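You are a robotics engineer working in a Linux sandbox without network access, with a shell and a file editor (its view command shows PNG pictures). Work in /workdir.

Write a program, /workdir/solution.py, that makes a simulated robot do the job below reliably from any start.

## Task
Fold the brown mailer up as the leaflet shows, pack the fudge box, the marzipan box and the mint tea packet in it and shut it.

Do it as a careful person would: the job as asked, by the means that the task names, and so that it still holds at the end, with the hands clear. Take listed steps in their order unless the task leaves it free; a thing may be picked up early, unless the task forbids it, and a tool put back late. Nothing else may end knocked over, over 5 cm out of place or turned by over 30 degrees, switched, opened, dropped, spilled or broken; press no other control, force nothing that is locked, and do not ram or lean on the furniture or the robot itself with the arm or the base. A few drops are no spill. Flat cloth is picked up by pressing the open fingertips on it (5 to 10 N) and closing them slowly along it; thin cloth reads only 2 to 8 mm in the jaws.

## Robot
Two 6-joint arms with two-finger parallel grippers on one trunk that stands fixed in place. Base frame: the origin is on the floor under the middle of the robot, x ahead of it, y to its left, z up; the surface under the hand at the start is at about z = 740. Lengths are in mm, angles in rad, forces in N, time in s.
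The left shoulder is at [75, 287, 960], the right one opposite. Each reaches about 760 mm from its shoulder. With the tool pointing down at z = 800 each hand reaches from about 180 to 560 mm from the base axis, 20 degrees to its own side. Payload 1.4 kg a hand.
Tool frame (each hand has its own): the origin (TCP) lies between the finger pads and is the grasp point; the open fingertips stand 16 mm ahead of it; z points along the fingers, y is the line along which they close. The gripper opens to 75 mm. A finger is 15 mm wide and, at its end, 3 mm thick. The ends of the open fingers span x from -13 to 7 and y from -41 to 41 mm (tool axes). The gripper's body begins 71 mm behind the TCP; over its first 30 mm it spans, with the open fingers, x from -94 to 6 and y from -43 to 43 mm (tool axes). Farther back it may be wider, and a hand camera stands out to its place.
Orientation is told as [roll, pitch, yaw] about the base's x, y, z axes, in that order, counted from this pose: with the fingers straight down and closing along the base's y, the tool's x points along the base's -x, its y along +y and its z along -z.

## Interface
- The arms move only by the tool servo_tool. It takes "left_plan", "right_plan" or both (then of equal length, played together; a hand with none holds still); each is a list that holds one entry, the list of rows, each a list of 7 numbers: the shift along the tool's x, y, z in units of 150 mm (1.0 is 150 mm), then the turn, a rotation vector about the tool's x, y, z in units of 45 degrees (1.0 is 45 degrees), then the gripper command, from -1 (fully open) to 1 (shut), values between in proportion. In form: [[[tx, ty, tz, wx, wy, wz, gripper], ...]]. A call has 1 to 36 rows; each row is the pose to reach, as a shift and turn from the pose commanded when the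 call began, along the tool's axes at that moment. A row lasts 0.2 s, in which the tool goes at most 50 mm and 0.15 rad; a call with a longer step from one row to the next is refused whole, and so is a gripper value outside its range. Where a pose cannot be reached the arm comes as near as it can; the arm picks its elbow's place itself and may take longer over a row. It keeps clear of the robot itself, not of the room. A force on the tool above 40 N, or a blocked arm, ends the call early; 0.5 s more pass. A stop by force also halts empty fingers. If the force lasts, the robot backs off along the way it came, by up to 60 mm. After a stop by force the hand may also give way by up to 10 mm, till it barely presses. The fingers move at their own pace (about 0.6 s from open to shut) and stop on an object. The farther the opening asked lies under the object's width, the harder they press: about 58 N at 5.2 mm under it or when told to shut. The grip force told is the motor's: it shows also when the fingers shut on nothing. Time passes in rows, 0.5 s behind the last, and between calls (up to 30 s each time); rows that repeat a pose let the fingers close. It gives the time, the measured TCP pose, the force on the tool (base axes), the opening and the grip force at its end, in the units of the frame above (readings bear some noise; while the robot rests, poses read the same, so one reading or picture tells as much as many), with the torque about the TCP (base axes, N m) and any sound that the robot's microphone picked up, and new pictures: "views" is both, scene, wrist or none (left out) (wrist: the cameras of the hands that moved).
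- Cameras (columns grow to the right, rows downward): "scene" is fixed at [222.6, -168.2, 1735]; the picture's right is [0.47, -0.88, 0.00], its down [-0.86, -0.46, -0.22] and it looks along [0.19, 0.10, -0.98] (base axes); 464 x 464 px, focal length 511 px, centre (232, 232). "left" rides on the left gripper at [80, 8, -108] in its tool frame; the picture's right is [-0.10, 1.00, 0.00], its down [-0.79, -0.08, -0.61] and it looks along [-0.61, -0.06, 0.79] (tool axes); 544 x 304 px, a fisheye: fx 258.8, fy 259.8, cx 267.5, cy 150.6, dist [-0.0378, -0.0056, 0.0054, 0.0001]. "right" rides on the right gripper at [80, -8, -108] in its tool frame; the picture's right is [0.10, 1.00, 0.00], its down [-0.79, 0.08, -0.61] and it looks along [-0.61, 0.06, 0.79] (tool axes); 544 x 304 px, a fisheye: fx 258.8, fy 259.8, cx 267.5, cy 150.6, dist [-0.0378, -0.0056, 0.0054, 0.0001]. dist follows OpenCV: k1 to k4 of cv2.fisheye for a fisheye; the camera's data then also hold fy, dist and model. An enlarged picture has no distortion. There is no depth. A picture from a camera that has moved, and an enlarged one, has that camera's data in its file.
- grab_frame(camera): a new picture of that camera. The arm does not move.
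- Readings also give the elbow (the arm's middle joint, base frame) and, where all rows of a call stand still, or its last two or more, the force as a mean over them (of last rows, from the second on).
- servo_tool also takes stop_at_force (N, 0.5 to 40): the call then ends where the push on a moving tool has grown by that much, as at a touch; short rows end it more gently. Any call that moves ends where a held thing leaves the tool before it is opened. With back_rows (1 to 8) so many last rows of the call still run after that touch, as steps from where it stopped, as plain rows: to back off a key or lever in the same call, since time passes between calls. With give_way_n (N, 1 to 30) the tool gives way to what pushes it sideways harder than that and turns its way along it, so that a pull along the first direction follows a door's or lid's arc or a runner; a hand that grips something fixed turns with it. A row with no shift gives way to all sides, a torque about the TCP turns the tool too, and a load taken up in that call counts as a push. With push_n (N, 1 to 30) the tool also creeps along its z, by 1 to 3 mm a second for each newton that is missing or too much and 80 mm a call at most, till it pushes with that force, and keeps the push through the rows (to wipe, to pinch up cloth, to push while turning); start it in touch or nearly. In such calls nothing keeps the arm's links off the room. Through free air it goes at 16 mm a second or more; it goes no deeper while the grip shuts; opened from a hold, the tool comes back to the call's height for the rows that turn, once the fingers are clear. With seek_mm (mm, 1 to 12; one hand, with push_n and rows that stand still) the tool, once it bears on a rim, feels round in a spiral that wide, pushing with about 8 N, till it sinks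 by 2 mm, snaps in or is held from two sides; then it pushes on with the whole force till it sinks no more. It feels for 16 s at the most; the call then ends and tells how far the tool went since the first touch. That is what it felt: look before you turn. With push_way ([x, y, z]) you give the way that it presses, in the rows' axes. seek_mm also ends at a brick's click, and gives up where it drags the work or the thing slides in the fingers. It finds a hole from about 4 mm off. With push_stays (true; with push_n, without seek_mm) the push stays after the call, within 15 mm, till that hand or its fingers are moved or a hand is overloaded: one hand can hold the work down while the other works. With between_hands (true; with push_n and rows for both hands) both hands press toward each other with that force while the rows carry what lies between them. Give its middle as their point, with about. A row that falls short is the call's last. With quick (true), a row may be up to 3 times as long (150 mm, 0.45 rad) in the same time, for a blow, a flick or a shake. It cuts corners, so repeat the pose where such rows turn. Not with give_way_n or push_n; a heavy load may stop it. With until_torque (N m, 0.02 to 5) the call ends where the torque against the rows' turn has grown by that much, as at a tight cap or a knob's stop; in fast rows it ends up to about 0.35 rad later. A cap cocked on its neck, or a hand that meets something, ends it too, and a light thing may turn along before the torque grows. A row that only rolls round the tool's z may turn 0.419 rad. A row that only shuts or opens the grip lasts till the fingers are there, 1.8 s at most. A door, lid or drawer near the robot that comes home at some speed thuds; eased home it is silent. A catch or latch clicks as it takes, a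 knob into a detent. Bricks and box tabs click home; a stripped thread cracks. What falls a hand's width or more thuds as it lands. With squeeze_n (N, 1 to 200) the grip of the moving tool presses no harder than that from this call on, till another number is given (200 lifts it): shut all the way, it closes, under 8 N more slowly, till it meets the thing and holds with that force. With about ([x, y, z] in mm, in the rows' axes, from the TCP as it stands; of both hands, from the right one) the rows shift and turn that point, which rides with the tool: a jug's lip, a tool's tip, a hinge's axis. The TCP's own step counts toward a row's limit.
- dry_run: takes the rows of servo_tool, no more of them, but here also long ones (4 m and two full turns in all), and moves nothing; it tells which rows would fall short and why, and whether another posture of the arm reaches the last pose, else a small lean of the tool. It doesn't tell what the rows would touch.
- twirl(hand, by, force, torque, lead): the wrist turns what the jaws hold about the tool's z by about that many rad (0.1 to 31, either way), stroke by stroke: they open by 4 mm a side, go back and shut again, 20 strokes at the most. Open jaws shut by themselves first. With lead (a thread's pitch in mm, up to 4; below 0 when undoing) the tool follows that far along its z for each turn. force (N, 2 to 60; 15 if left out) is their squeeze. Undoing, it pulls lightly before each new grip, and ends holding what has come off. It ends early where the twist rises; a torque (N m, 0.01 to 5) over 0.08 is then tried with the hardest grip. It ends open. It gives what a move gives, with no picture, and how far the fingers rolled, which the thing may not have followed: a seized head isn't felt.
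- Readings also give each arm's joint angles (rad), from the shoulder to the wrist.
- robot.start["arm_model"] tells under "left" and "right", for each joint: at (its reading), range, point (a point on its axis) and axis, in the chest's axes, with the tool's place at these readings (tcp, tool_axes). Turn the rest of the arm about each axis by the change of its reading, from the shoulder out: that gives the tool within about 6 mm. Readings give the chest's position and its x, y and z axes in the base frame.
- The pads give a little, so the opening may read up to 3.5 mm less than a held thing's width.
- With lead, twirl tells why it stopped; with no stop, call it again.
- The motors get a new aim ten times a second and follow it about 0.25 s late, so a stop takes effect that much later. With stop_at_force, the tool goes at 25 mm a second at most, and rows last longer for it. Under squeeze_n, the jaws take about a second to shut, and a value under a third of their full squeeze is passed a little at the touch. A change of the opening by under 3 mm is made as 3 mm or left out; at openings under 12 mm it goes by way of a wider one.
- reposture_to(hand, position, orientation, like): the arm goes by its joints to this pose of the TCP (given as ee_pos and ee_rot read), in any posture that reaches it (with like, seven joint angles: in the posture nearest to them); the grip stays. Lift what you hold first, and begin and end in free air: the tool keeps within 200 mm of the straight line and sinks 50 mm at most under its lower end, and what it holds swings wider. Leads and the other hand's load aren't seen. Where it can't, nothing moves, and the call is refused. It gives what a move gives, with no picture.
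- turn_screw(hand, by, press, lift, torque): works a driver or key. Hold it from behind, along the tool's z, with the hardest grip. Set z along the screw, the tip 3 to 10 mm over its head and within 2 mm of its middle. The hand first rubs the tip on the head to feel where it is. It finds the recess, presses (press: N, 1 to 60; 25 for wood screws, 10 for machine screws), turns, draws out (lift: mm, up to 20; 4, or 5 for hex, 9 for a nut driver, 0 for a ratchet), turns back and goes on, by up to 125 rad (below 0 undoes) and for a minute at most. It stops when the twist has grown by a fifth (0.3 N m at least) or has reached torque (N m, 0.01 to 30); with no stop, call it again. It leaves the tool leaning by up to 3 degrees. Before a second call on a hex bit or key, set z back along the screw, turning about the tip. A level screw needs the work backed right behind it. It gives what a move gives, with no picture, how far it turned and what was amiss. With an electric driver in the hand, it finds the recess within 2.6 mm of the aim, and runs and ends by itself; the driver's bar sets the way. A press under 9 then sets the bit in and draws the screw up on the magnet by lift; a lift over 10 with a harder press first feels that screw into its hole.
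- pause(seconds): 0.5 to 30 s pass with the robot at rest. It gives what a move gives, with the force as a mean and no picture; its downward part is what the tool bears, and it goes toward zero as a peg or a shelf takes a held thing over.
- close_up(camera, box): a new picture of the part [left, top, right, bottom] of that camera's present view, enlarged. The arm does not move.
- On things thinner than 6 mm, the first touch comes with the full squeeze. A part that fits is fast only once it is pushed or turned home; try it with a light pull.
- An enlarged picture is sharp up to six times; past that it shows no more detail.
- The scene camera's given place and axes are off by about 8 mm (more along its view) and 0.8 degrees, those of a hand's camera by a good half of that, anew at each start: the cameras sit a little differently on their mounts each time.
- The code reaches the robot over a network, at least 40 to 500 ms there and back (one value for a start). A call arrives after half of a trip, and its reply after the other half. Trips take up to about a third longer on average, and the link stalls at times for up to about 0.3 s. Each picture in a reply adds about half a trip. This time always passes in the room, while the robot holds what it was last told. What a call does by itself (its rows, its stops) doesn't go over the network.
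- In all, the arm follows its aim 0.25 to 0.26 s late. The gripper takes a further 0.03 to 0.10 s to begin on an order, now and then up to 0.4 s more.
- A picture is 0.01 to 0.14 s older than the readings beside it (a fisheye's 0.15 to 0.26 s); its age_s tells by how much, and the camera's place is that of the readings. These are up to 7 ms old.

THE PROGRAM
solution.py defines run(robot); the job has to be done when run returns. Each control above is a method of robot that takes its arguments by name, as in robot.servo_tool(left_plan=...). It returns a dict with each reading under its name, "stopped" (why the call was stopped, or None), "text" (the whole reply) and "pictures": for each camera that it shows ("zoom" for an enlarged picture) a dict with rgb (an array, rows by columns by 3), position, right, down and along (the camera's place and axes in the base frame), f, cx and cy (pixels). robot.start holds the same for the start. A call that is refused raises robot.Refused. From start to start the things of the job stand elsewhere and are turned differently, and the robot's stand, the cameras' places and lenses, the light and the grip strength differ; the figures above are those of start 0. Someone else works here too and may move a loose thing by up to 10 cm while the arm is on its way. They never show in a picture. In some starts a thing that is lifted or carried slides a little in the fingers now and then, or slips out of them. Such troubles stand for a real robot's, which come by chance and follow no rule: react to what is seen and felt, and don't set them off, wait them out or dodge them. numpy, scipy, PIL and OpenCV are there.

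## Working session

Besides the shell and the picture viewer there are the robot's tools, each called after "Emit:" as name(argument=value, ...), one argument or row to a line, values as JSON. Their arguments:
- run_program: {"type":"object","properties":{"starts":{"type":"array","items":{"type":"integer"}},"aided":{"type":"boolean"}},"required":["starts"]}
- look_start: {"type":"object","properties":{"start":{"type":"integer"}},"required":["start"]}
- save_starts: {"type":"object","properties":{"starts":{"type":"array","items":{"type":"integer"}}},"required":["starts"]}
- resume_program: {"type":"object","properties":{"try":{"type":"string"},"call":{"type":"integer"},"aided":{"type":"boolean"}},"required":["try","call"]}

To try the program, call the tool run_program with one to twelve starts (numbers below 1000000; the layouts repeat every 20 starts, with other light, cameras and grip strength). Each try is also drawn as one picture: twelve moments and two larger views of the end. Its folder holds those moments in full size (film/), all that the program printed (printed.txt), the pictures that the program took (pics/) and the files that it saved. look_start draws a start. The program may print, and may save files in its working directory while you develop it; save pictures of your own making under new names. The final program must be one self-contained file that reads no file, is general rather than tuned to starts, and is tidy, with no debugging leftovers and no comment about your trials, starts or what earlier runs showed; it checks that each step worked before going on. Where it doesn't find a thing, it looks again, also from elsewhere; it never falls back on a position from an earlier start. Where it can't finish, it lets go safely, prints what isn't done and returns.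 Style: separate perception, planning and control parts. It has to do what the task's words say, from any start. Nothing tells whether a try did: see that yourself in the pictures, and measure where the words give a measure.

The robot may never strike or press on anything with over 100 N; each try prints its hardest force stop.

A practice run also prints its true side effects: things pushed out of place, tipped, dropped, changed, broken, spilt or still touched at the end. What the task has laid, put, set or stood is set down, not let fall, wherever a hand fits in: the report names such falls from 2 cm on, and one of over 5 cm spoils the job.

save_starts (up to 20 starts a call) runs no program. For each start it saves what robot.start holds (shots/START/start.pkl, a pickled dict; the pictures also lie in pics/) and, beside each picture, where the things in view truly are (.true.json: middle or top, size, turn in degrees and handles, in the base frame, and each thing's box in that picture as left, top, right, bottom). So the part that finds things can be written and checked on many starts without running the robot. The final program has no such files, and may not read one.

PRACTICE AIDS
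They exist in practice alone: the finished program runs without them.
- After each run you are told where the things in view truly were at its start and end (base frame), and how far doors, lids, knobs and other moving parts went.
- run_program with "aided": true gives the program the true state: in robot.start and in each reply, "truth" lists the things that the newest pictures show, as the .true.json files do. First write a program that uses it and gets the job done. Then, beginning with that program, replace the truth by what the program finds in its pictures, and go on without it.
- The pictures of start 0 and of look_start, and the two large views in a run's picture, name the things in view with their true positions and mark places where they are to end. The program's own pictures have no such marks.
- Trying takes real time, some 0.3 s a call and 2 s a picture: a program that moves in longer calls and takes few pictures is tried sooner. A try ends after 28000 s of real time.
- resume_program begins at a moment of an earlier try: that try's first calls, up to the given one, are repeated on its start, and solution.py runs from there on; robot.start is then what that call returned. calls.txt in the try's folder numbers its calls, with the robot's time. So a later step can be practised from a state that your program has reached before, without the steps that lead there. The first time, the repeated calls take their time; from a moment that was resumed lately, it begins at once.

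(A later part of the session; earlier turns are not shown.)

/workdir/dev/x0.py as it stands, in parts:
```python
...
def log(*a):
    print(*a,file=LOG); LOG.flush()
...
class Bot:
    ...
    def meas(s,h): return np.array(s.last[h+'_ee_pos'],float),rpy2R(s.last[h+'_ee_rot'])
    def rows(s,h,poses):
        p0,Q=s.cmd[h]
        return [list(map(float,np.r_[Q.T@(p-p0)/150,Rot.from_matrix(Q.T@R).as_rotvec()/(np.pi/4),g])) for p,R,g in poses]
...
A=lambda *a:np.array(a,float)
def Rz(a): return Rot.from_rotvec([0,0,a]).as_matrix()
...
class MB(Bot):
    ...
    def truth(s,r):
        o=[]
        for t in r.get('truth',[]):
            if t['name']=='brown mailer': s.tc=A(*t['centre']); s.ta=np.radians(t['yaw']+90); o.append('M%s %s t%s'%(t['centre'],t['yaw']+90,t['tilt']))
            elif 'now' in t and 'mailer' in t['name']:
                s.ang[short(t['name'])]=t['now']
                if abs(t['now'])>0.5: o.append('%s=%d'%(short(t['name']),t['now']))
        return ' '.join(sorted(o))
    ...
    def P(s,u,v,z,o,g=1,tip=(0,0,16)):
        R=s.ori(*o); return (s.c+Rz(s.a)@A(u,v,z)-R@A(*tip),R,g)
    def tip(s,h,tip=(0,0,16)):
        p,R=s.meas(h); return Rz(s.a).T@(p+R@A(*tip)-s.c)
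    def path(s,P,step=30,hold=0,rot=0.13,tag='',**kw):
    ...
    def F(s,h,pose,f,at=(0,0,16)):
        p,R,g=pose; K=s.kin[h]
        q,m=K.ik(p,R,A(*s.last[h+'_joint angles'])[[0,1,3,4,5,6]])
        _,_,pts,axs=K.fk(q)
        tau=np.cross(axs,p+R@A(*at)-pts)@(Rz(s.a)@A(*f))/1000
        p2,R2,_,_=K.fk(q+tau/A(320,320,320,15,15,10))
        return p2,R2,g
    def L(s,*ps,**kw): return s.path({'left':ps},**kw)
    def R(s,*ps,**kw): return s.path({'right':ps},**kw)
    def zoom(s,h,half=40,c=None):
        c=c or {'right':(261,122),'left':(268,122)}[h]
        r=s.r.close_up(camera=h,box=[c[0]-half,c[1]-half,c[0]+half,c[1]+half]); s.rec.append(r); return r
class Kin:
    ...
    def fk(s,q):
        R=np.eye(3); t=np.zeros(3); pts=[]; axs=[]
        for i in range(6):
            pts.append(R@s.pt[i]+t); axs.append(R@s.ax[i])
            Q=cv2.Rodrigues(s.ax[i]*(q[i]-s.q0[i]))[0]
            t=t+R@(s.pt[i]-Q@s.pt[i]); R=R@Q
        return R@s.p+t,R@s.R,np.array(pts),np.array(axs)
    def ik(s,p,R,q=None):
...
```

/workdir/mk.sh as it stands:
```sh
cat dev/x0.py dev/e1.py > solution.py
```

View /workdir/tmp/a.png

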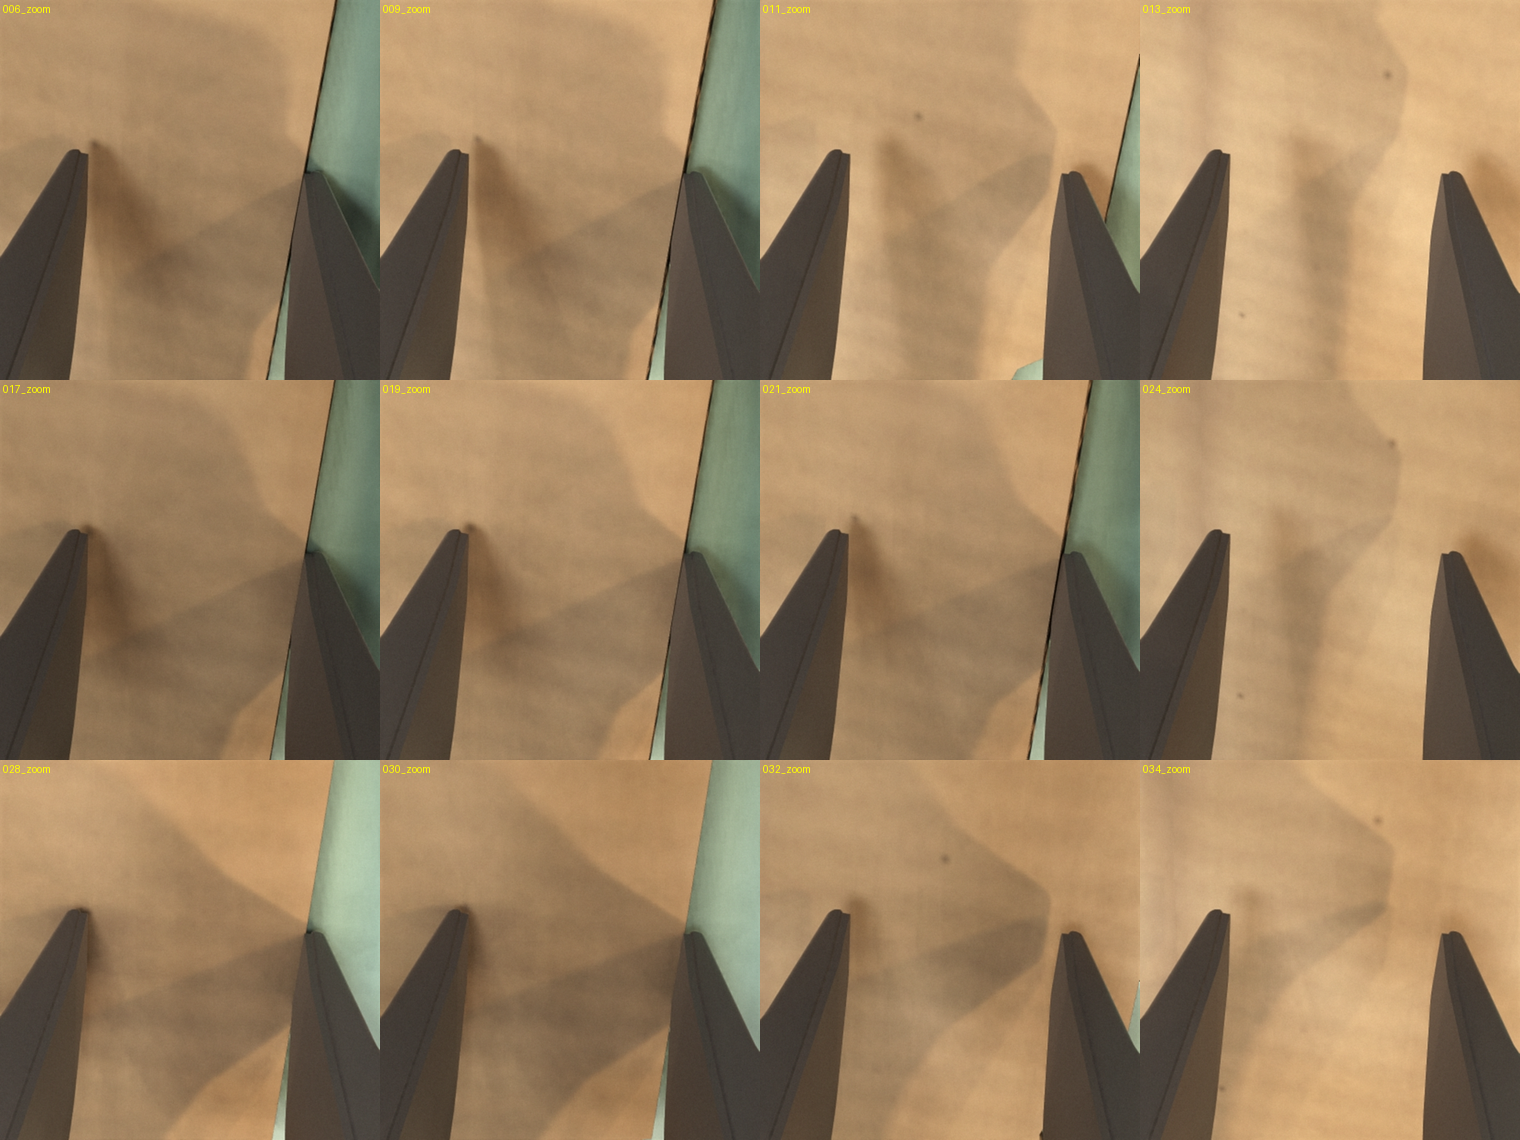

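```bash
cd /workdir; cat > dev/e1.py <<'EOF'
def main(robot,B):
    b=MB(robot); P=b.P; B.append(b)
    oL=(-45,5,20); oR=(90,0,-8)
    b.path({'left':[P(20,65,150,oL),P(20,65,30,oL)],'right':[P(-128,-50,200,oR),P(-128,-50,20,oR)]})
    b.L(P(20,10,20,oL),P(20,10,-18,oL),step=10,hold=1)
    for lean,w,push in ((13,30,10),(13,30,14),(13,30,18)):
        oR=(90,-lean,-4); g=1-w/37.5; tip=(0,w/2,16)
        Q=lambda u,z,f=0,fz=0:b.F('right',P(u,-28,z,oR,g,tip),(f,0,fz),tip)
        r=b.R(Q(-126,20),Q(-126,10),Q(-126,-2),step=5,hold=1,tag=str((lean,w)))
        z0=b.tip('right',tip)[2]+0.12*(r['right_wrist_force'][2]-3); log(z0)
        b.R(Q(-123,z0,0,-5),Q(-121,z0,push,-6),step=6); zs=[b.tip('right',tip)]; log(zs,b.truth(b.zoom('right',45)))
        for z in (4,8,12,16,20):
            b.R(Q(-59-np.sqrt(62**2-z*z),z0+z,push),step=4); log(b.tip('right',tip)-zs[0],b.truth(b.zoom('right',45)),b.ang['fW'])
            if z>4 and b.ang['fW']<2: break
        if b.ang['fW']>10: break
    for t in (30,45):
        t=np.radians(t); b.R(Q(-59-62*np.cos(t),z0+62*np.sin(t),push*np.cos(t)**4),step=8,hold=1,views='wrist')
    b.R(Q(-110,z0+44),Q(-135,z0+44),step=8,hold=1,views='wrist')
    b.R(Q(-135,z0+45),step=8,hold=20,views='wrist')
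EOF
sh mk.sh
```

```text
(no output)
```

Emit:
run_program(
  starts=[5],
  aided=true,
)

```text
start 5: the program ran to its end; ended at 27 s after 19 calls; force stops 0; side effects: gift box is still touched; picture: runs/018_start5/film.png
truly, at the start (base frame, mm): brown mailer middle [386.0, 24.0, 741.0], turned -97.0 degrees; fudge box middle [598.0, 234.0, 749.0], turned -13.0 degrees; brown mailer inside top [390.0, 23.0, 743.0], turned -97.0 degrees; marzipan box middle [415.0, -254.0, 749.0], turned -15.0 degrees; mint tea packet middle [544.0, -218.0, 749.0], turned 103.0 degrees; waste strainer middle [361.0, 481.0, 765.0], turned -90.0 degrees; waste bowl middle [361.0, 571.0, 780.0], turned -90.0 degrees; brown mailer right inner wall middle [362.0, -169.0, 741.0], turned to 0.0 degrees (shut 90.0, open 0.0); brown mailer right front ear middle [283.0, -80.0, 741.0], turned to -0.0 degrees (shut 90.0, open 0.0); brown mailer right wall top middle [366.0, -135.0, 741.0], turned to 0.0 degrees (shut 90.0, open 0.0); brown mailer right outer wall middle [370.0, -100.0, 741.0], turned to -0.0 degrees (shut 90.0, open 0.0); thumb screw middle [451.0, 481.0, 779.0], turned -90.0 degrees; brown mailer right back ear middle [460.0, -103.0, 741.0], turned to 0.0 degrees (shut 90.0, open 0.0); waste gasket middle [451.0, 571.0, 765.0], turned -90.0 degrees; brown mailer front wall middle [297.0, 35.0, 741.0], turned to 0.0 degrees (shut 90.0, open 0.0); long slat middle [461.0, -353.0, 770.0], turned -180.0 degrees
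truly, at the end (base frame, mm): brown mailer middle [386.0, 24.0, 741.0], turned -97.0 degrees; fudge box middle [598.0, 234.0, 749.0], turned -13.0 degrees; brown mailer inside top [390.0, 23.0, 743.0], turned -97.0 degrees; marzipan box middle [415.0, -254.0, 749.0], turned -15.0 degrees; mint tea packet middle [544.0, -218.0, 749.0], turned 103.0 degrees; brown mailer back wall middle [476.0, 12.0, 742.0], turned to 0.0 degrees (shut 90.0, open 0.0); brown mailer front wall middle [297.0, 35.0, 742.0], turned to 0.1 degrees (shut 90.0, open 0.0); brown mailer left outer wall middle [402.0, 148.0, 741.0], turned to 0.0 degrees (shut 90.0, open 0.0); brown mailer right front ear middle [283.0, -80.0, 742.0], turned to -0.0 degrees (shut 90.0, open 0.0); brown mailer left back ear middle [490.0, 128.0, 742.0], turned to 0.0 degrees (shut 90.0, open 0.0); brown mailer left wall top middle [407.0, 182.0, 742.0], turned to -0.0 degrees (shut 90.0, open 0.0); brown mailer left front ear middle [313.0, 150.0, 742.0], turned to 0.0 degrees (shut 90.0, open 0.0); brown mailer right outer wall middle [371.0, -100.0, 741.0], turned to 0.0 degrees (shut 90.0, open 0.0); brown mailer right back ear middle [460.0, -103.0, 742.0], turned to 0.0 degrees (shut 90.0, open 0.0); brown mailer lid middle [564.0, 1.0, 742.0], turned to -0.0 degrees (shut 90.0, open 0.0); brown mailer left inner wall middle [411.0, 216.0, 742.0], turned to -0.0 degrees (shut 90.0, open 0.0)
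truly, parts that move: brown mailer right inner wall turns from 90 (shut) to 0 (open) degrees: 0 at the start, 0 to 0 on the way, 0 at the end; brown mailer right front ear turns from 90 (shut) to 0 (open) degrees: -0 at the start, -0 to -0 on the way, -0 at the end; brown mailer right wall top turns from 90 (shut) to 0 (open) degrees: 0 at the start, 0 to 0 on the way, -0 at the end; brown mailer right outer wall turns from 90 (shut) to 0 (open) degrees: -0 at the start, -0 to -0 on the way, 0 at the end; brown mailer right back ear turns from 90 (shut) to 0 (open) degrees: 0 at the start, 0 to 0 on the way, 0 at the end; brown mailer front wall turns from 90 (shut) to 0 (open) degrees: 0 at the start, 0 to 14 on the way, 0.1 at the end; brown mailer left outer wall turns from 90 (shut) to 0 (open) degrees: -0 at the start, -0 to -0 on the way, 0 at the end; brown mailer left back ear turns from 90 (shut) to 0 (open) degrees: 0 at the start, 0 to 0 on the way, 0 at the end
```

```bash
cd /workdir; ./lg
```

```text
#1 L tip[18.2 67.5 33.4] e[-1.7 2.4 3.4] r1.0 F[-1 -1 2] w0 R tip[-130.6 -55.8 22.5] e[-2.4 -5.4 2.6] r1.5 F[-2 1 2] w0  
#2 L tip[15 12.4 -0.6] e[-4.5 2.5 17.3] r2.0 F[5 5 28] w0  
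#3 (13, 30) R tip[-112.9 -29.8 5] e[-1.4 -1.6 3.7] r0.7 F[-1 -2 9] w30  2.505666914802219 
#4 R tip[-103.4 -28.5 6.1] e[-21.3 -5.8 -4.3] r6.0 F[-11 -5 4] w31  [array([-118 , -28.4, 2.6])] M[386, 24, 741.0] -7.0 t0 
#6 R tip[-102.7 -27.9 8.1] e[-23.6 -5.9 -10.3] r6.8 F[-9 0 -4] w31  [0.8 0.6 2] M[386, 24, 741.0] -7.0 t0 fW=1 1.0 
#8 R tip[-102.6 -28.1 12.4] e[-23.8 -6 -10] r6.8 F[-8 0 -4] w31  [0.9 0.4 6.3] M[386, 24, 741.0] -7.0 t0 fW=4 4.8 
#10 R tip[-101.9 -28 15.7] e[-23.8 -5.9 -10.7] r6.9 F[-8 -0 -6] w31  [1.6 0.6 9.6] M[386, 24, 741.0] -7.0 t0 fW=7 7.8 
#12 R tip[-101.9 -27.9 19.5] e[-24.7 -5.8 -10.9] r6.8 F[-8 -1 -6] w30  [1.6 0.6 13.4] M[386, 24, 741.0] -7.0 t0 fW=11 11.2 
#14 R tip[-100.7 -28 22.5] e[-24.8 -5.9 -11.9] r6.9 F[-9 -1 -7] w31  [2.8 0.5 16.4] M[386, 24, 741.0] -7.0 t0 fW=14 14.0 
#16 R tip[-82.8 -23.6 39.2] e[-1.3 0.7 -2.4] r0.2 F[-0 0 -4] w30 M[386, 24, 741.0] -7.0 t0  
#17 R tip[-80.4 -26.2 50] e[0.3 0.2 -1.7] r0.6 F[-0 0 -4] w30 M[386, 24, 741.0] -7.0 t0  
#18 R tip[-118.5 -27.5 48.9] e[1.9 0.6 -1] r0.5 F[1 5 -2] w30 M[386, 24, 741.0] -7.0 t0  
#19 R tip[-118.9 -27.5 50.1] e[1.5 0.6 -0.8] r0.5 F[2 4 -1] w30 M[386, 24, 741.0] -7.0 t0 
```

```bash
cd /workdir
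python3 - <<'EOF'
import pickle,numpy as np
st=pickle.load(open('shots/5/start.pkl','rb'))
for h in('left','right'):
    m=st['arm_model'][h]; print(h,np.round(m['range'],2).tolist()); print(np.round(m['at'],2),np.round(m['point']).tolist(),np.round(m['axis'],2).tolist(),m['tcp'])
EOF
cat >> dev/x0.py <<'EOF'
def PZ(b,tip_uvz,zdir,ydir,w=0,tip=(0,0,16)):
    z=A(*zdir); z/=np.linalg.norm(z); y=A(*ydir); y-=z*(y@z); y/=np.linalg.norm(y)
    R=Rz(b.a)@np.c_[np.cross(y,z),y,z]
    return b.c+Rz(b.a)@A(*tip_uvz)-R@A(*tip),R,1-w/37.5
UP=A(0,0,1)
def look(b,h,tag=''):
    r=b.r.close_up(camera=h,box=[122,2,422,302]); b.rec.append(r); log('#',tag,b.truth(r))
def lift(b,h,edge,d,L,push,T,end,s=1,lean=13,side=0,w=30,watch=False):
    """edge: point on the free edge; d: outward direction; s: which finger"""
    edge=A(*edge,0); d=A(*d,0); e=np.cross(UP,d); l=np.radians(lean)
    zd=-(UP*np.cos(l)+d*np.sin(l)+e*np.tan(np.radians(side))); tip=(0,s*w/2,16)
    Q=lambda p,f=(0,0,0):b.F(h,PZ(b,p,zd,s*d,w,tip),f,tip)
    p=edge+6*d
    b.path({h:[Q(p+UP*110),Q(p+UP*25)]})
    r=b.path({h:[Q(p+UP*10),Q(p-UP*2)]},step=5,hold=1)
    z0=b.tip(h,tip)[2]+0.12*(r[h+'_wrist_force'][2]-3)
    b.path({h:[Q(edge+2*d+z0*UP,-5*UP),Q(edge+z0*UP,-push*d-6*UP)]},step=6)
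    c=b.tip(h,tip); c[2]=z0; hinge=c-L*d; log('contact',c)
    W=[]
    for t in np.radians(np.arange(0,end+1,3.)):
        rad=d*np.cos(t)+UP*np.sin(t); tan=UP*np.cos(t)-d*np.sin(t)
        W.append(Q(hinge+L*rad,-push*rad+tan*T*min(1,t/0.5)))
    if watch:
        for i in range(0,len(W),4):
            b.path({h:W[i:i+4]}); look(b,h,str(b.tip(h,tip)-hinge))
    else: b.path({h:W}); look(b,h,str(b.tip(h,tip)-hinge))
    p=b.tip(h,tip)
    b.path({h:[Q(p+12*d+3*UP),Q(p+25*d+20*UP)]},step=10); look(b,h,'released')
EOF
cat > dev/e1.py <<'EOF'
def main(robot,B):
    b=MB(robot); P=b.P; B.append(b)
    oL=(-45,5,20); oR=(90,0,-8)
    b.path({'left':[P(20,65,150,oL),P(20,65,30,oL)],'right':[P(-128,-50,200,oR),P(-128,-50,120,oR)]})
    b.L(P(20,10,20,oL),P(20,10,-18,oL),step=10,hold=1)
    lift(b,'right',(-121,-28),(-1,0),62,10,4,66,side=4,watch=True)
    b.R(P(-100,-150,150,(90,0,0)),P(100,-160,150,(0,0,0)))
    b.L(P(20,10,20,oL),P(150,0,20,oL),P(150,0,-15,oL),step=20,hold=1)
    lift(b,'right',(193,-135),(0,-1),52,7,2.5,66,s=-1,side=-10,watch=True)
EOF
sh mk.sh
```

```text
left [[-2.58, 3.02], [-1.54, 2.06], [0.0, 0.0], [0.03, 3.05], [-1.54, 1.54], [0.03, 3.11], [-2.06, 2.06]]
[-0.52  0.08  0.    1.78  1.28  1.58 -0.51] [[60.0, 300.0, -41.0], [77.0, 310.0, 0.0], [77.0, 310.0, 0.0], [95.0, 320.0, 263.0], [313.0, 446.0, 251.0], [347.0, 466.0, 177.0], [313.0, 446.0, 141.0]] [[0.0, 0.0, -1.0], [-0.5, 0.87, 0.0], [0.0, 0.0, 0.0], [-0.5, 0.87, 0.0], [-0.5, 0.87, 0.0], [0.87, 0.5, -0.0], [0.01, -0.01, 1.0]] [267.7, 446.8, 10.7]
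right [[-2.58, 3.02], [-1.54, 2.06], [0.0, 0.0], [0.03, 3.05], [-1.54, 1.54], [0.03, 3.11], [-2.06, 2.06]]
[0.49 0.18 0.   1.6  1.36 1.56 0.48] [[60.0, -300.0, -41.0], [78.0, -291.0, 0.0], [78.0, -291.0, 0.0], [120.0, -268.0, 260.0], [342.0, -150.0, 268.0], [378.0, -132.0, 194.0], [343.0, -150.0, 158.0]] [[0.0, 0.0, 1.0], [-0.47, 0.88, 0.0], [0.0, 0.0, 0.0], [-0.47, 0.88, 0.0], [-0.47, 0.88, 0.0], [-0.88, -0.47, -0.01], [0.0, 0.01, -1.0]] [298.9, -148.8, 27.5]
```

Emit:
run_program(
  starts=[5],
  aided=true,
)

```text
start 5: the program ran to its end; ended at 6 s after 2 calls; force stops 0; side effects: none; picture: runs/019_start5/film.png
truly, at the start (base frame, mm): brown mailer middle [386.0, 24.0, 741.0], turned -97.0 degrees; fudge box middle [598.0, 234.0, 749.0], turned -13.0 degrees; brown mailer inside top [390.0, 23.0, 743.0], turned -97.0 degrees; marzipan box middle [415.0, -254.0, 749.0], turned -15.0 degrees; mint tea packet middle [544.0, -218.0, 749.0], turned 103.0 degrees; waste strainer middle [361.0, 481.0, 765.0], turned -90.0 degrees; waste bowl middle [361.0, 571.0, 780.0], turned -90.0 degrees; brown mailer right inner wall middle [362.0, -169.0, 741.0], turned to 0.0 degrees (shut 90.0, open 0.0); brown mailer right front ear middle [283.0, -80.0, 741.0], turned to -0.0 degrees (shut 90.0, open 0.0); brown mailer right wall top middle [366.0, -135.0, 741.0], turned to 0.0 degrees (shut 90.0, open 0.0); brown mailer right outer wall middle [370.0, -100.0, 741.0], turned to -0.0 degrees (shut 90.0, open 0.0); thumb screw middle [451.0, 481.0, 779.0], turned -90.0 degrees; brown mailer right back ear middle [460.0, -103.0, 741.0], turned to 0.0 degrees (shut 90.0, open 0.0); waste gasket middle [451.0, 571.0, 765.0], turned -90.0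 degrees; brown mailer front wall middle [297.0, 35.0, 741.0], turned to 0.0 degrees (shut 90.0, open 0.0); long slat middle [461.0, -353.0, 770.0], turned -180.0 degrees
truly, at the end (base frame, mm): brown mailer middle [386.0, 24.0, 741.0], turned -97.0 degrees; fudge box middle [598.0, 234.0, 749.0], turned -13.0 degrees; brown mailer inside top [390.0, 23.0, 743.0], turned -97.0 degrees; marzipan box middle [415.0, -254.0, 749.0], turned -15.0 degrees; mint tea packet middle [544.0, -218.0, 749.0], turned 103.0 degrees; brown mailer back wall middle [476.0, 12.0, 741.0], turned to -0.0 degrees (shut 90.0, open 0.0); brown mailer left outer wall middle [402.0, 148.0, 741.0], turned to -0.0 degrees (shut 90.0, open 0.0); brown mailer front wall middle [297.0, 35.0, 741.0], turned to 0.0 degrees (shut 90.0, open 0.0); brown mailer left back ear middle [490.0, 128.0, 741.0], turned to 0.0 degrees (shut 90.0, open 0.0); brown mailer left wall top middle [407.0, 183.0, 741.0], turned to 0.0 degrees (shut 90.0, open 0.0); brown mailer right outer wall middle [370.0, -100.0, 741.0], turned to -0.0 degrees (shut 90.0, open 0.0); brown mailer left front ear middle [313.0, 151.0, 741.0], turned to -0.0 degrees (shut 90.0, open 0.0); brown mailer right back ear middle [460.0, -103.0, 741.0], turned to 0.0 degrees (shut 90.0, open 0.0); brown mailer right front ear middle [283.0, -80.0, 741.0], turned to -0.0 degrees (shut 90.0, open 0.0); brown mailer lid middle [564.0, 1.0, 741.0], turned to -0.0 degrees (shut 90.0, open 0.0); brown mailer left inner wall middle [411.0, 217.0, 741.0], turned to 0.0 degrees (shut 90.0, open 0.0)
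truly, parts that move: brown mailer right inner wall turns from 90 (shut) to 0 (open) degrees: 0 at the start, 0 to 0 on the way, 0 at the end; brown mailer right front ear turns from 90 (shut) to 0 (open) degrees: -0 at the start, -0 to -0 on the way, -0 at the end; brown mailer right wall top turns from 90 (shut) to 0 (open) degrees: 0 at the start, 0 to 0 on the way, 0 at the end; brown mailer right outer wall turns from 90 (shut) to 0 (open) degrees: -0 at the start, -0 to -0 on the way, -0 at the end; brown mailer right back ear turns from 90 (shut) to 0 (open) degrees: 0 at the start, 0 to 0 on the way, 0 at the end; brown mailer front wall turns from 90 (shut) to 0 (open) degrees: 0 at the start, 0 to 0 on the way, 0 at the end; brown mailer left outer wall turns from 90 (shut) to 0 (open) degrees: -0 at the start, -0 to -0 on the way, -0 at the end; brown mailer left back ear turns from 90 (shut) to 0 (open) degrees: 0 at the start, 0 to 0 on the way, 0 at the end
```

```bash
cd /workdir; ./lg
```

```text
#1 L tip[17.2 67.9 33.5] e[-2.6 2.7 3.5] r1.4 F[-1 -1 2] w0 R tip[-129.3 -54.6 122.4] e[-1.3 -4.3 2.5] r1.1 F[-1 -0 2] w0  
#2 L tip[19.5 11.8 11.1] e[-0.4 1.7 29.1] r0.6 F[-6 3 1] w0 {'left hand out of reach, approached as far as the arm can': 'row 8 (row 8: the arm would meet the other arm; short by 10.0 mm and 0.0 rad)'} ", line 89, in path  if any('short' in str(v) for v in ex.
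```

```bash
cd /workdir; cp dev/e1.py dev/e_lift.py; cat > dev/e1.py <<'EOF'
def main(robot,B):
    b=MB(robot,(400,0),0); P=b.P; B.append(b)
    b.path({'left':[P(-80,330,200,(0,0,0))],'right':[P(-80,-330,200,(0,0,0))]},hold=2)
    rng=np.random.default_rng(0); out=[]; t0=time.time()
    def ok(h,p):
        return b.kin[h].ik(p[0],p[1],A(*b.last[h+'_joint angles'])[[0,1,3,4,5,6]])[1]>0.03
    while len(out)<420 and time.time()-t0<1500:
        h,o,s=('left','right',1) if rng.random()<.5 else ('right','left',-1)
        oa=(rng.uniform(-100,100),rng.uniform(-25,15),s*rng.uniform(-5,40)); ob=(rng.uniform(-100,100),rng.uniform(-25,15),-s*rng.uniform(-5,40))
        pa=A(rng.uniform(-120,120),rng.uniform(-60,60),rng.uniform(5,120)); g=rng.choice([-1,0,1],2)
        a=rng.uniform(-1.3,1.3); d=A(np.sin(a),-s*np.cos(a),0); pb=pa+A(0,0,rng.uniform(-100,100))+A(np.cos(a),s*np.sin(a),0)*rng.uniform(-60,60); pb[2]=max(pb[2],5)
        PA=P(*pa,oa,g[0])
        if len(out)%5==4:
            d=A(np.cos(a*.6),np.sin(a*.6),0); pb=A(-400,rng.uniform(-150,150),rng.uniform(5,150)); PA=b.cmd[h]+(1,); ts=np.linspace(330,60,30)
        else: ts=np.linspace(290,0,30)
        PB=[P(*(pb+d*t),ob,g[1]) for t in ts]
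        if not(ok(h,PA) and ok(o,PB[0]) and ok(o,PB[15])): continue
        plan={h:[PA]*31,o:[PB[0]]+PB}
        try: r=robot.dry_run(**{k+'_plan':[b.rows(k,v)] for k,v in plan.items()})
        except robot.Refused as e: r={'text':'REFUSED '+str(e)}
        out.append((plan,r['text']))
    log(len(out),time.time()-t0); log(r.keys())
    pickle.dump((robot.start['arm_model'],robot.start['chest position'],b.last['left_joint angles'],b.last['right_joint angles'],b.cmd,out),open('dry.pkl','wb'))
EOF
sh mk.sh
```

```text
(no output)
```

Emit:
run_program(
  starts=[5],
)

```text
start 5: the program ran to its end; ended at 30 s after 421 calls; force stops 0; side effects: none; picture: runs/020_start5/film.png
truly, at the start (base frame, mm): brown mailer middle [386.0, 24.0, 741.0], turned -97.0 degrees; fudge box middle [598.0, 234.0, 749.0], turned -13.0 degrees; brown mailer inside top [390.0, 23.0, 743.0], turned -97.0 degrees; marzipan box middle [415.0, -254.0, 749.0], turned -15.0 degrees; mint tea packet middle [544.0, -218.0, 749.0], turned 103.0 degrees; waste strainer middle [361.0, 481.0, 765.0], turned -90.0 degrees; waste bowl middle [361.0, 571.0, 780.0], turned -90.0 degrees; brown mailer right inner wall middle [362.0, -169.0, 741.0], turned to 0.0 degrees (shut 90.0, open 0.0); brown mailer right front ear middle [283.0, -80.0, 741.0], turned to -0.0 degrees (shut 90.0, open 0.0); brown mailer right wall top middle [366.0, -135.0, 741.0], turned to 0.0 degrees (shut 90.0, open 0.0); brown mailer right outer wall middle [370.0, -100.0, 741.0], turned to -0.0 degrees (shut 90.0, open 0.0); thumb screw middle [451.0, 481.0, 779.0], turned -90.0 degrees; brown mailer right back ear middle [460.0, -103.0, 741.0], turned to 0.0 degrees (shut 90.0, open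 0.0); waste gasket middle [451.0, 571.0, 765.0], turned -90.0 degrees; brown mailer front wall middle [297.0, 35.0, 741.0], turned to 0.0 degrees (shut 90.0, open 0.0); long slat middle [461.0, -353.0, 770.0], turned -180.0 degrees
truly, at the end (base frame, mm): brown mailer middle [386.0, 24.0, 741.0], turned -97.0 degrees; fudge box middle [598.0, 234.0, 749.0], turned -13.0 degrees; brown mailer inside top [390.0, 23.0, 743.0], turned -97.0 degrees; marzipan box middle [415.0, -254.0, 749.0], turned -15.0 degrees; mint tea packet middle [544.0, -218.0, 749.0], turned 103.0 degrees; long slat middle [461.0, -353.0, 770.0], turned -180.0 degrees; short slat middle [461.0, -393.0, 770.0], turned -180.0 degrees; waste strainer middle [361.0, 481.0, 765.0], turned -90.0 degrees; long slat middle [461.0, -433.0, 770.0], turned -180.0 degrees; brown mailer left inner wall middle [411.0, 217.0, 741.0], turned to 0.0 degrees (shut 90.0, open 0.0); thumb screw middle [451.0, 481.0, 779.0], turned -90.0 degrees; slat stand middle [461.0, -413.0, 752.0], turned -90.0 degrees; brown mailer right inner wall middle [362.0, -169.0, 741.0], turned to 0.0 degrees (shut 90.0, open 0.0); short slat middle [461.0, -473.0, 770.0], turned -180.0 degrees; brown mailer left wall top middle [407.0, 183.0, 741.0], turned to 0.0 degrees (shut 90.0, open 0.0); brown mailer left front ear middle [313.0, 151.0, 741.0], turned to -0.0 degrees (shut 90.0, open 0.0)
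truly, parts that move: brown mailer right inner wall turns from 90 (shut) to 0 (open) degrees: 0 at the start, 0 to 0 on the way, 0 at the end; brown mailer right front ear turns from 90 (shut) to 0 (open) degrees: -0 at the start, -0 to -0 on the way, -0 at the end; brown mailer right wall top turns from 90 (shut) to 0 (open) degrees: 0 at the start, 0 to 0 on the way, 0 at the end; brown mailer right outer wall turns from 90 (shut) to 0 (open) degrees: -0 at the start, -0 to -0 on the way, -0 at the end; brown mailer right back ear turns from 90 (shut) to 0 (open) degrees: 0 at the start, 0 to 0 on the way, 0 at the end; brown mailer front wall turns from 90 (shut) to 0 (open) degrees: 0 at the start, 0 to 0 on the way, 0 at the end; brown mailer left inner wall turns from 90 (shut) to 0 (open) degrees: 0 at the start, 0 to 0 on the way, 0 at the end; brown mailer left wall top turns from 90 (shut) to 0 (open) degrees: 0 at the start, 0 to 0 on the way, 0 at the end
```

```bash
cd /workdir; ./lg; python3 - <<'EOF'
import pickle,glob
D=pickle.load(open(sorted(glob.glob('runs/*/dry.pkl'))[-1],'rb'))
for p,t in D[-1][:6]: print(t[:420].replace('\n',' | '),len(t)); print()
EOF
```

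```text
#1 L tip[-81.9 329.7 200.9] e[-1.9 -0.3 0.9] r0.6 F[-6 -1 -2] w0 R tip[-82.1 -331 201.2] e[-2 -0.9 1.2] r0.6 F[-1 0 1] w0  420 97.68533086776733 dict_keys(['stopped', 'text', 'every row is in reach', 'pictures'])
left hand would fall short: row 16, 17, 18, 19, 20, 21, 22, 23, 24, 25, 26, 27, 28, 29, 30, 31 (row 16: the arm would meet the other arm; short by 5.0 mm and 0.0 rad; another posture of the arm reaches the last pose) 216

left hand would fall short: row 28, 29, 30, 31 (row 28: the arm would meet the other arm; short by 11.0 mm and 0.0 rad; another posture of the arm reaches the last pose) 169

left hand would fall short: row 22, 23, 24, 25, 26, 27, 28, 29, 30, 31 (row 22: the arm would meet the other arm; short by 7.0 mm and 0.0 rad; another posture of the arm reaches the last pose) 192

left hand would fall short: row 11, 12, 13, 14, 15, 16, 17, 18, 19, 20, 21, 22, 23, 24, 25, 26, 27, 28, 29, 30, 31 (row 11: the arm would meet the other arm; short by 11.0 mm and 0.0 rad; no clear posture reaches the last pose from here; it does with the tool turned by [-0.035, -0.262, 0.0] rad about the base axes) 316

every row is in reach 21

left hand would fall short: row 5, 6, 7, 8, 9, 10, 11, 12, 13, 14, 15, 16, 17, 18, 19, 20, 21, 22, 23, 24, 25, 26, 27, 28, 29, 30, 31 (row 5: the arm would meet the other arm; short by 5.0 mm and 0.0 rad; no clear posture reaches the last pose from here; it does with the tool turned by [-0.052, -0.262, 0.0] rad about the base axes) 333
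```

```bash
cd /workdir; cat > tmp/fitcol.py <<'EOF'
import pickle,glob,re,numpy as np,os,sys
os.chdir('/workdir/tmp'); exec(open('../dev/x0.py').read())
from scipy.optimize import least_squares
am,ch,ql,qr,cmd,D=pickle.load(open('../runs/020_start5/dry.pkl','rb'))
K={h:Kin({'arm_model':am,'chest position':ch},h) for h in('left','right')}
q0={'left':A(*ql)[[0,1,3,4,5,6]],'right':A(*qr)[[0,1,3,4,5,6]]}
from collections import Counter
C=Counter(); arm=[];body=[]
def feat(h,p,R):
    q,m=K[h].ik(p,R,q0[h]); _,_,pts,axs=K[h].fk(q); return p,R,pts,axs
for plan,t in D:
    ms=re.findall(r'(left|right) hand would fall short: row [\d, ]+\(row (\d+): ([^;]+); short by ([\d.]+) mm',t)
    if not ms: C['ok']+=1; continue
    h,row,why,sh=min(ms,key=lambda m:int(m[1])); row=int(row); C[why]+=1
    if row<4: C['early']+=1; continue
    mv=[k for k in plan if np.linalg.norm(plan[k][5][0]-plan[k][6][0])>1][0]; st='left' if mv=='right' else 'right'
    p,R,g=plan[mv][row-1]; d=plan[mv][row-2][0]-p; d/=np.linalg.norm(d); p=p+d*min(float(sh),10)
    if 'other arm' in why: arm.append((feat(mv,p,R),feat(st,*plan[st][0][:2]),g,plan[st][0][2]))
    elif 'body' in why: body.append(feat(mv,p,R))
print(C); pickle.dump((arm,body),open('col.pkl','wb'))
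def S(f,x):
    p,R,pts,axs=f; H=x[:-3].reshape(-1,4)
    c=[p+H[:,:3]@R.T,pts[3]+np.linspace(0,1,8)[:,None]*(pts[2]-pts[3]),pts[4:5]]
    return np.vstack(c),np.r_[H[:,3],x[-3],[x[-2]]*7,x[-1]]
def gap(a,x):
    (c1,r1),(c2,r2)=S(a[0],x),S(a[1],x)
    return (np.linalg.norm(c1[:,None]-c2,axis=2)-r1[:,None]-r2).min()
x0=np.r_[0,0,0,30, -44,0,-70,60, 85,0,-125,40, -44,0,-130,50, 30,0,-100,40,-44,0,-200,50, 50,40,40.]
r=least_squares(lambda x:np.r_[[gap(a,x) for a in arm],(x-x0)*0.05],x0,loss='soft_l1',f_scale=3,max_nfev=60)
print(r.x[:-3].reshape(-1,4),r.x[-3:]); e=np.array([gap(a,r.x) for a in arm]); print(len(e),np.percentile(e,[0,2,10,50,90,98,100]))
for g in(-1,0,1): print(g,np.mean([ee for ee,a in zip(e,arm) if a[2]==g]))
x=r.x
for f in sorted(body,key=lambda f:f[0][1])[::2]:
    c,rr=S(f,x); i=np.argmin(c[:7,0]-rr[:7]); print(f[0].round(),i,c[i].round(),round(c[i,0]-rr[i]),end=' | ')
EOF
python3 tmp/fitcol.py
```

```text
Counter({'the arm would meet the other arm': 156, "the arm would meet the robot's body": 145, 'ok': 98, 'early': 73, 'joint 6 at its end (1 is at the shoulder)': 14, 'joint 4 at its end (1 is at the shoulder)': 4, "the arm can't take that pose from this posture": 3})
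[[ -20.    19.3   -6.6  -80.5]
 [ -25.8   -3.9  -98.2   51.4]
 [ 102.8  -55.7  -94.3 -186.2]
 [ -16.7   28.8 -127.3   11.7]
 [   3.4  -54.8 -131.7  -18.4]
 [ -56.    37.8 -202.9   25.5]] [59.5 43.9 50.2]
156 [-23.9 -19.9 -11.4  -0.2  19.1  47.9  79.6]
-1 1.853061903034017
0 0.38003965392345934
1 5.193419036907712
[ 178. -282.  894.] 1 [ 219. -291.  986.] 167 | [ 237. -187.  792.] 6 [ 255. -253. 1023.] 195 | [ 178. -152.  794.] 1 [ 213. -139.  889.] 161 | [ 303. -119.  776.] 6 [ 256. -177. 1009.] 197 | [  66. -107.  880.] 5 [ -24.  -38. 1061.] -49 | [213. -95. 799.] 6 [ 183. -110. 1041.] 124 | [176. -87. 843.] 6 [ 173.  -49. 1084.] 114 | [165. -67. 761.] 1 [208. -85. 851.] 157 | [ 55. -63. 877.] 6 [  27.  -87. 1120.] -32 | [186. -61. 826.] 6 [ 159.   38. 1048.] 100 | [265. -47. 794.] 6 [ 249. -133. 1020.] 190 | [173. -33. 852.] 1 [184. -60. 949.] 132 | [170. -23. 778.] 1 [211. -47. 868.] 159 | [288. -17. 757.] 6 [ 230. -173.  927.] 170 | [173.  -3. 798.] 1 [216. -19. 889.] 165 | [190.   2. 826.] 6 [ 146.  116. 1039.] 87 | [187.   9. 802.] 6 [ 207.   24. 1045.] 147 | [174.  35. 818.] 1 [215.  -8. 901.] 164 | [168.  44. 769.] 1 [209.  37. 862.] 157 | [201.  48. 811.] 5 [138. 129. 999.] 112 | [196.  55. 827.] 6 [ 145.  118. 1057.] 86 | [195.  63. 804.] 6 [ 168.   -8. 1038.] 109 | [174.  70. 868.] 1 [213. 136. 934.] 162 | [174.  81. 853.] 6 [ 145.   65. 1096.] 85 | [194.  83. 804.] 6 [ 199.  -14. 1026.] 139 | [186.  93. 821.] 6 [ 188.  101. 1066.] 128 | [171. 108. 858.] 6 [ 129.   77. 1094.] 69 | [193. 115. 798.] 6 [ 201.  114. 1042.] 142 | [178. 138. 778.] 1 [220. 123. 870.] 169 | [182. 144. 833.] 6 [ 179.   54. 1059.] 119 | [182. 160. 830.] 6 [ 163.  119. 1072.] 104 | [166. 186. 874.] 6 [ 165.   89. 1098.] 106 | [172. 207. 791.] 1 [219. 234. 877.] 168 | [174. 233. 889.] 6 [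 191.  306. 1117.] 131 | [180. 239. 807.] 1 [208. 279. 896.] 156 | [203. 304. 807.] 5 [150. 400. 991.] 125 | 
```

```bash
cd /workdir; ls runs/018_start5 runs/018_start5/film; python3 -c "
from PIL import Image
im=Image.open('runs/018_start5/film.png'); print(im.size); im.thumbnail((1400,1400)); im.save('tmp/a.png')"
```

```text
runs/018_start5:
calls.txt
film
film.png
log.txt
pics
printed.txt
rec.pkl
solution.py

runs/018_start5/film:
00_0s.png
01_0s.png
02_7s.png
03_7s.png
04_14s.png
05_14s.png
06_19s.png
07_19s.png
08_27s.png
09_27s.png
10_27s.png
11_27s.png
(1280, 1000)
```

View /workdir/tmp/a.png

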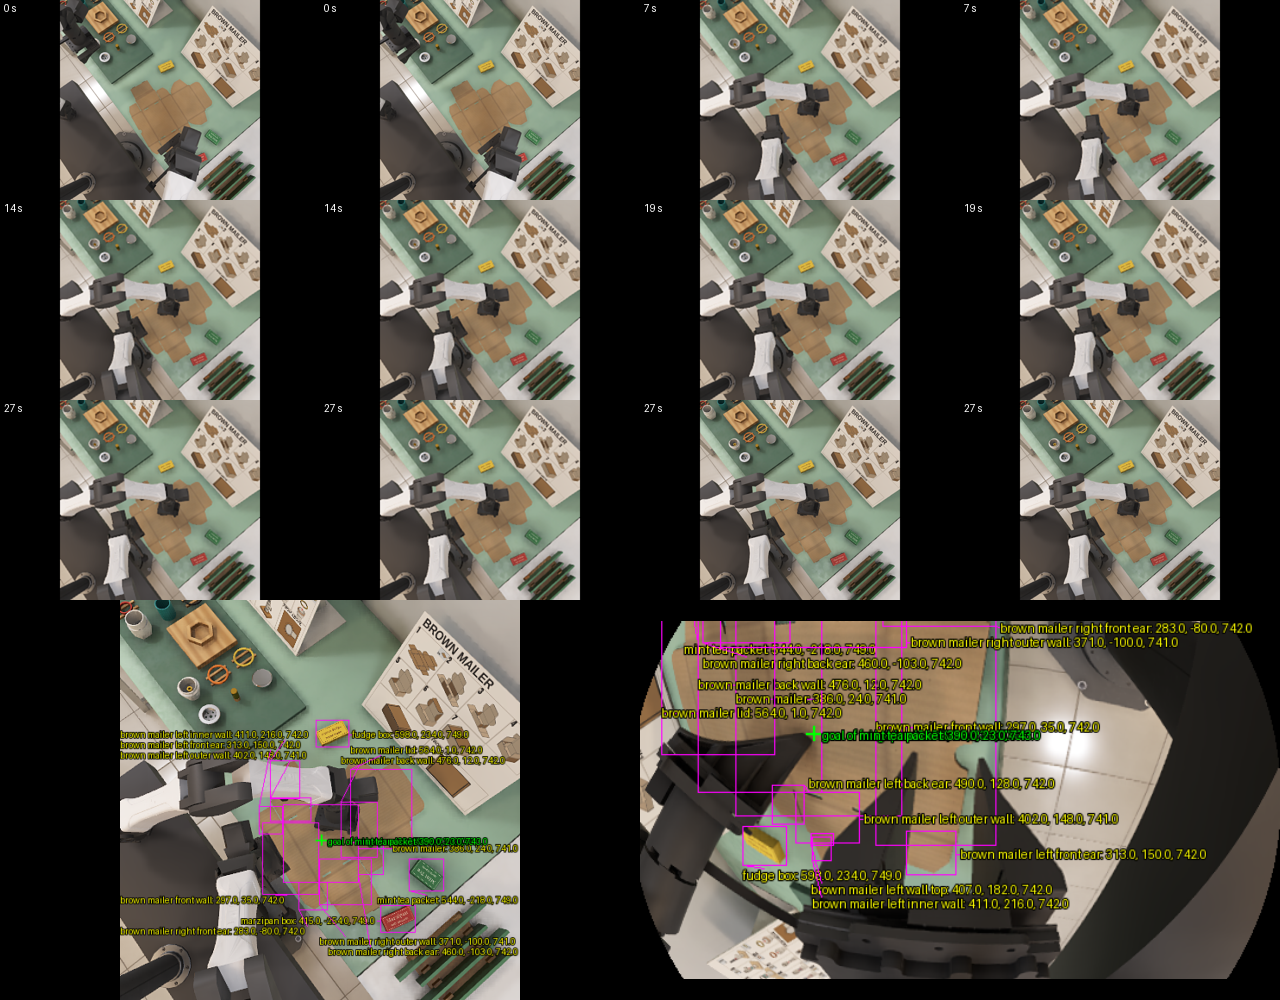

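```bash
cd /workdir; cat > dev/e1.py <<'EOF'
def main(robot,B):
    b=MB(robot,(380,0),0); P=b.P; B.append(b)
    park={'left':P(-60,330,200,(0,0,0)),'right':P(-60,-330,200,(0,0,0))}
    b.path({h:[p] for h,p in park.items()},hold=2)
    rng=np.random.default_rng(0); out=[]; t0=time.time()
    qq=lambda h:A(*b.last[h+'_joint angles'])[[0,1,3,4,5,6]]
    def ok(h,p): return b.kin[h].ik(p[0],p[1],qq(h))[1]>0.03
    def dry(h,ps):
        try: return robot.dry_run(**{h+'_plan':[b.rows(h,ps)]})['text']
        except robot.Refused as e: return 'REFUSED '+str(e)
    for h,o,s in(('left','right',1),('right','left',-1)):
        n=0
        while n<150:
            ob=(rng.uniform(-100,100),rng.uniform(-40,15),s*rng.uniform(-5,45)); y=rng.uniform(-150,150); z=rng.uniform(5,120)
            PB=[P(u,y,z,ob,1) for u in np.linspace(60,-240,31)]
            if ok(h,PB[0]) and ok(h,PB[15]): out.append((h,PB,qq(o),dry(h,PB))); n+=1
        n=0
        while n<35:
            oa=(rng.uniform(-100,100),rng.uniform(-25,15),s*rng.uniform(-5,45)); pa=A(rng.uniform(-60,120),s*rng.uniform(-20,100),rng.uniform(50,110)); PA=P(*pa,oa,rng.choice([-1,1]))
            if not ok(h,PA) or 'every' not in dry(h,[PA]): continue
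            try: b.path({h:[PA]},step=50,hold=1)
            except RuntimeError: b.cmd[h]=b.meas(h)
            n+=1; k=0
            for it in range(100):
                ob=(rng.uniform(-100,100),rng.uniform(-25,15),-s*rng.uniform(-5,45))
                a=rng.uniform(-1,1); d=A(np.sin(a),-s*np.cos(a),0); pb=pa+A(0,0,rng.uniform(-80,120))+A(np.cos(a),s*np.sin(a),0)*rng.uniform(-100,100); pb[2]=max(pb[2],5)
                g=rng.choice([-1,1]); PB=[P(*(pb+d*t),ob,g) for t in np.linspace(320,-20,35)]
                if PB[0][0][0]>300 and ok(o,PB[0]) and ok(o,PB[15]): out.append((o,PB,qq(h),dry(o,PB))); k+=1
                if k>=12: break
        b.path({h:[park[h]]})
    pickle.dump((robot.start['arm_model'],robot.start['chest position'],out),open('dry.pkl','wb'))
EOF
sh mk.sh
```

```text
(no output)
```

Emit:
run_program(
  starts=[5],
  aided=true,
)

```text
start 5: the program ran to its end; ended at 273 s after 1283 calls; force stops 0; side effects: none; picture: runs/021_start5/film.png
truly, at the start (base frame, mm): brown mailer middle [386.0, 24.0, 741.0], turned -97.0 degrees; fudge box middle [598.0, 234.0, 749.0], turned -13.0 degrees; brown mailer inside top [390.0, 23.0, 743.0], turned -97.0 degrees; marzipan box middle [415.0, -254.0, 749.0], turned -15.0 degrees; mint tea packet middle [544.0, -218.0, 749.0], turned 103.0 degrees; waste strainer middle [361.0, 481.0, 765.0], turned -90.0 degrees; waste bowl middle [361.0, 571.0, 780.0], turned -90.0 degrees; brown mailer right inner wall middle [362.0, -169.0, 741.0], turned to 0.0 degrees (shut 90.0, open 0.0); brown mailer right front ear middle [283.0, -80.0, 741.0], turned to -0.0 degrees (shut 90.0, open 0.0); brown mailer right wall top middle [366.0, -135.0, 741.0], turned to 0.0 degrees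 (shut 90.0, open 0.0); brown mailer right outer wall middle [370.0, -100.0, 741.0], turned to -0.0 degrees (shut 90.0, open 0.0); thumb screw middle [451.0, 481.0, 779.0], turned -90.0 degrees; brown mailer right back ear middle [460.0, -103.0, 741.0], turned to 0.0 degrees (shut 90.0, open 0.0); waste gasket middle [451.0, 571.0, 765.0], turned -90.0 degrees; brown mailer front wall middle [297.0, 35.0, 741.0], turned to 0.0 degrees (shut 90.0, open 0.0); long slat middle [461.0, -353.0, 770.0], turned -180.0 degrees
truly, at the end (base frame, mm): brown mailer middle [386.0, 24.0, 741.0], turned -97.0 degrees; fudge box middle [598.0, 234.0, 749.0], turned -13.0 degrees; brown mailer inside top [390.0, 23.0, 743.0], turned -97.0 degrees; marzipan box middle [415.0, -254.0, 749.0], turned -15.0 degrees; mint tea packet middle [544.0, -218.0, 749.0], turned 103.0 degrees; long slat middle [461.0, -353.0, 770.0], turned -180.0 degrees; short slat middle [461.0, -393.0, 770.0], turned -180.0 degrees; waste strainer middle [361.0, 481.0, 765.0], turned -90.0 degrees; long slat middle [461.0, -433.0, 770.0], turned -180.0 degrees; brown mailer left inner wall middle [411.0, 217.0, 741.0], turned to 0.0 degrees (shut 90.0, open 0.0); thumb screw middle [451.0, 481.0, 779.0], turned -90.0 degrees; slat stand middle [461.0, -413.0, 752.0], turned -90.0 degrees; brown mailer right inner wall middle [362.0, -169.0, 741.0], turned to 0.0 degrees (shut 90.0, open 0.0); short slat middle [461.0, -473.0, 770.0], turned -180.0 degrees; brown mailer left wall top middle [407.0, 183.0, 741.0], turned to 0.0 degrees (shut 90.0, open 0.0); brown mailer left front ear middle [313.0, 151.0, 741.0], turned to -0.0 degrees (shut 90.0, open 0.0)
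truly, parts that move: brown mailer right inner wall turns from 90 (shut) to 0 (open) degrees: 0 at the start, 0 to 0 on the way, 0 at the end; brown mailer right front ear turns from 90 (shut) to 0 (open) degrees: -0 at the start, -0 to -0 on the way, -0 at the end; brown mailer right wall top turns from 90 (shut) to 0 (open) degrees: 0 at the start, 0 to 0 on the way, 0 at the end; brown mailer right outer wall turns from 90 (shut) to 0 (open) degrees: -0 at the start, -0 to -0 on the way, -0 at the end; brown mailer right back ear turns from 90 (shut) to 0 (open) degrees: 0 at the start, 0 to 0 on the way, 0 at the end; brown mailer front wall turns from 90 (shut) to 0 (open) degrees: 0 at the start, 0 to 0 on the way, 0 at the end; brown mailer left inner wall turns from 90 (shut) to 0 (open) degrees: 0 at the start, 0 to 0 on the way, 0 at the end; brown mailer left wall top turns from 90 (shut) to 0 (open) degrees: 0 at the start, 0 to 0 on the way, 0 at the end
```

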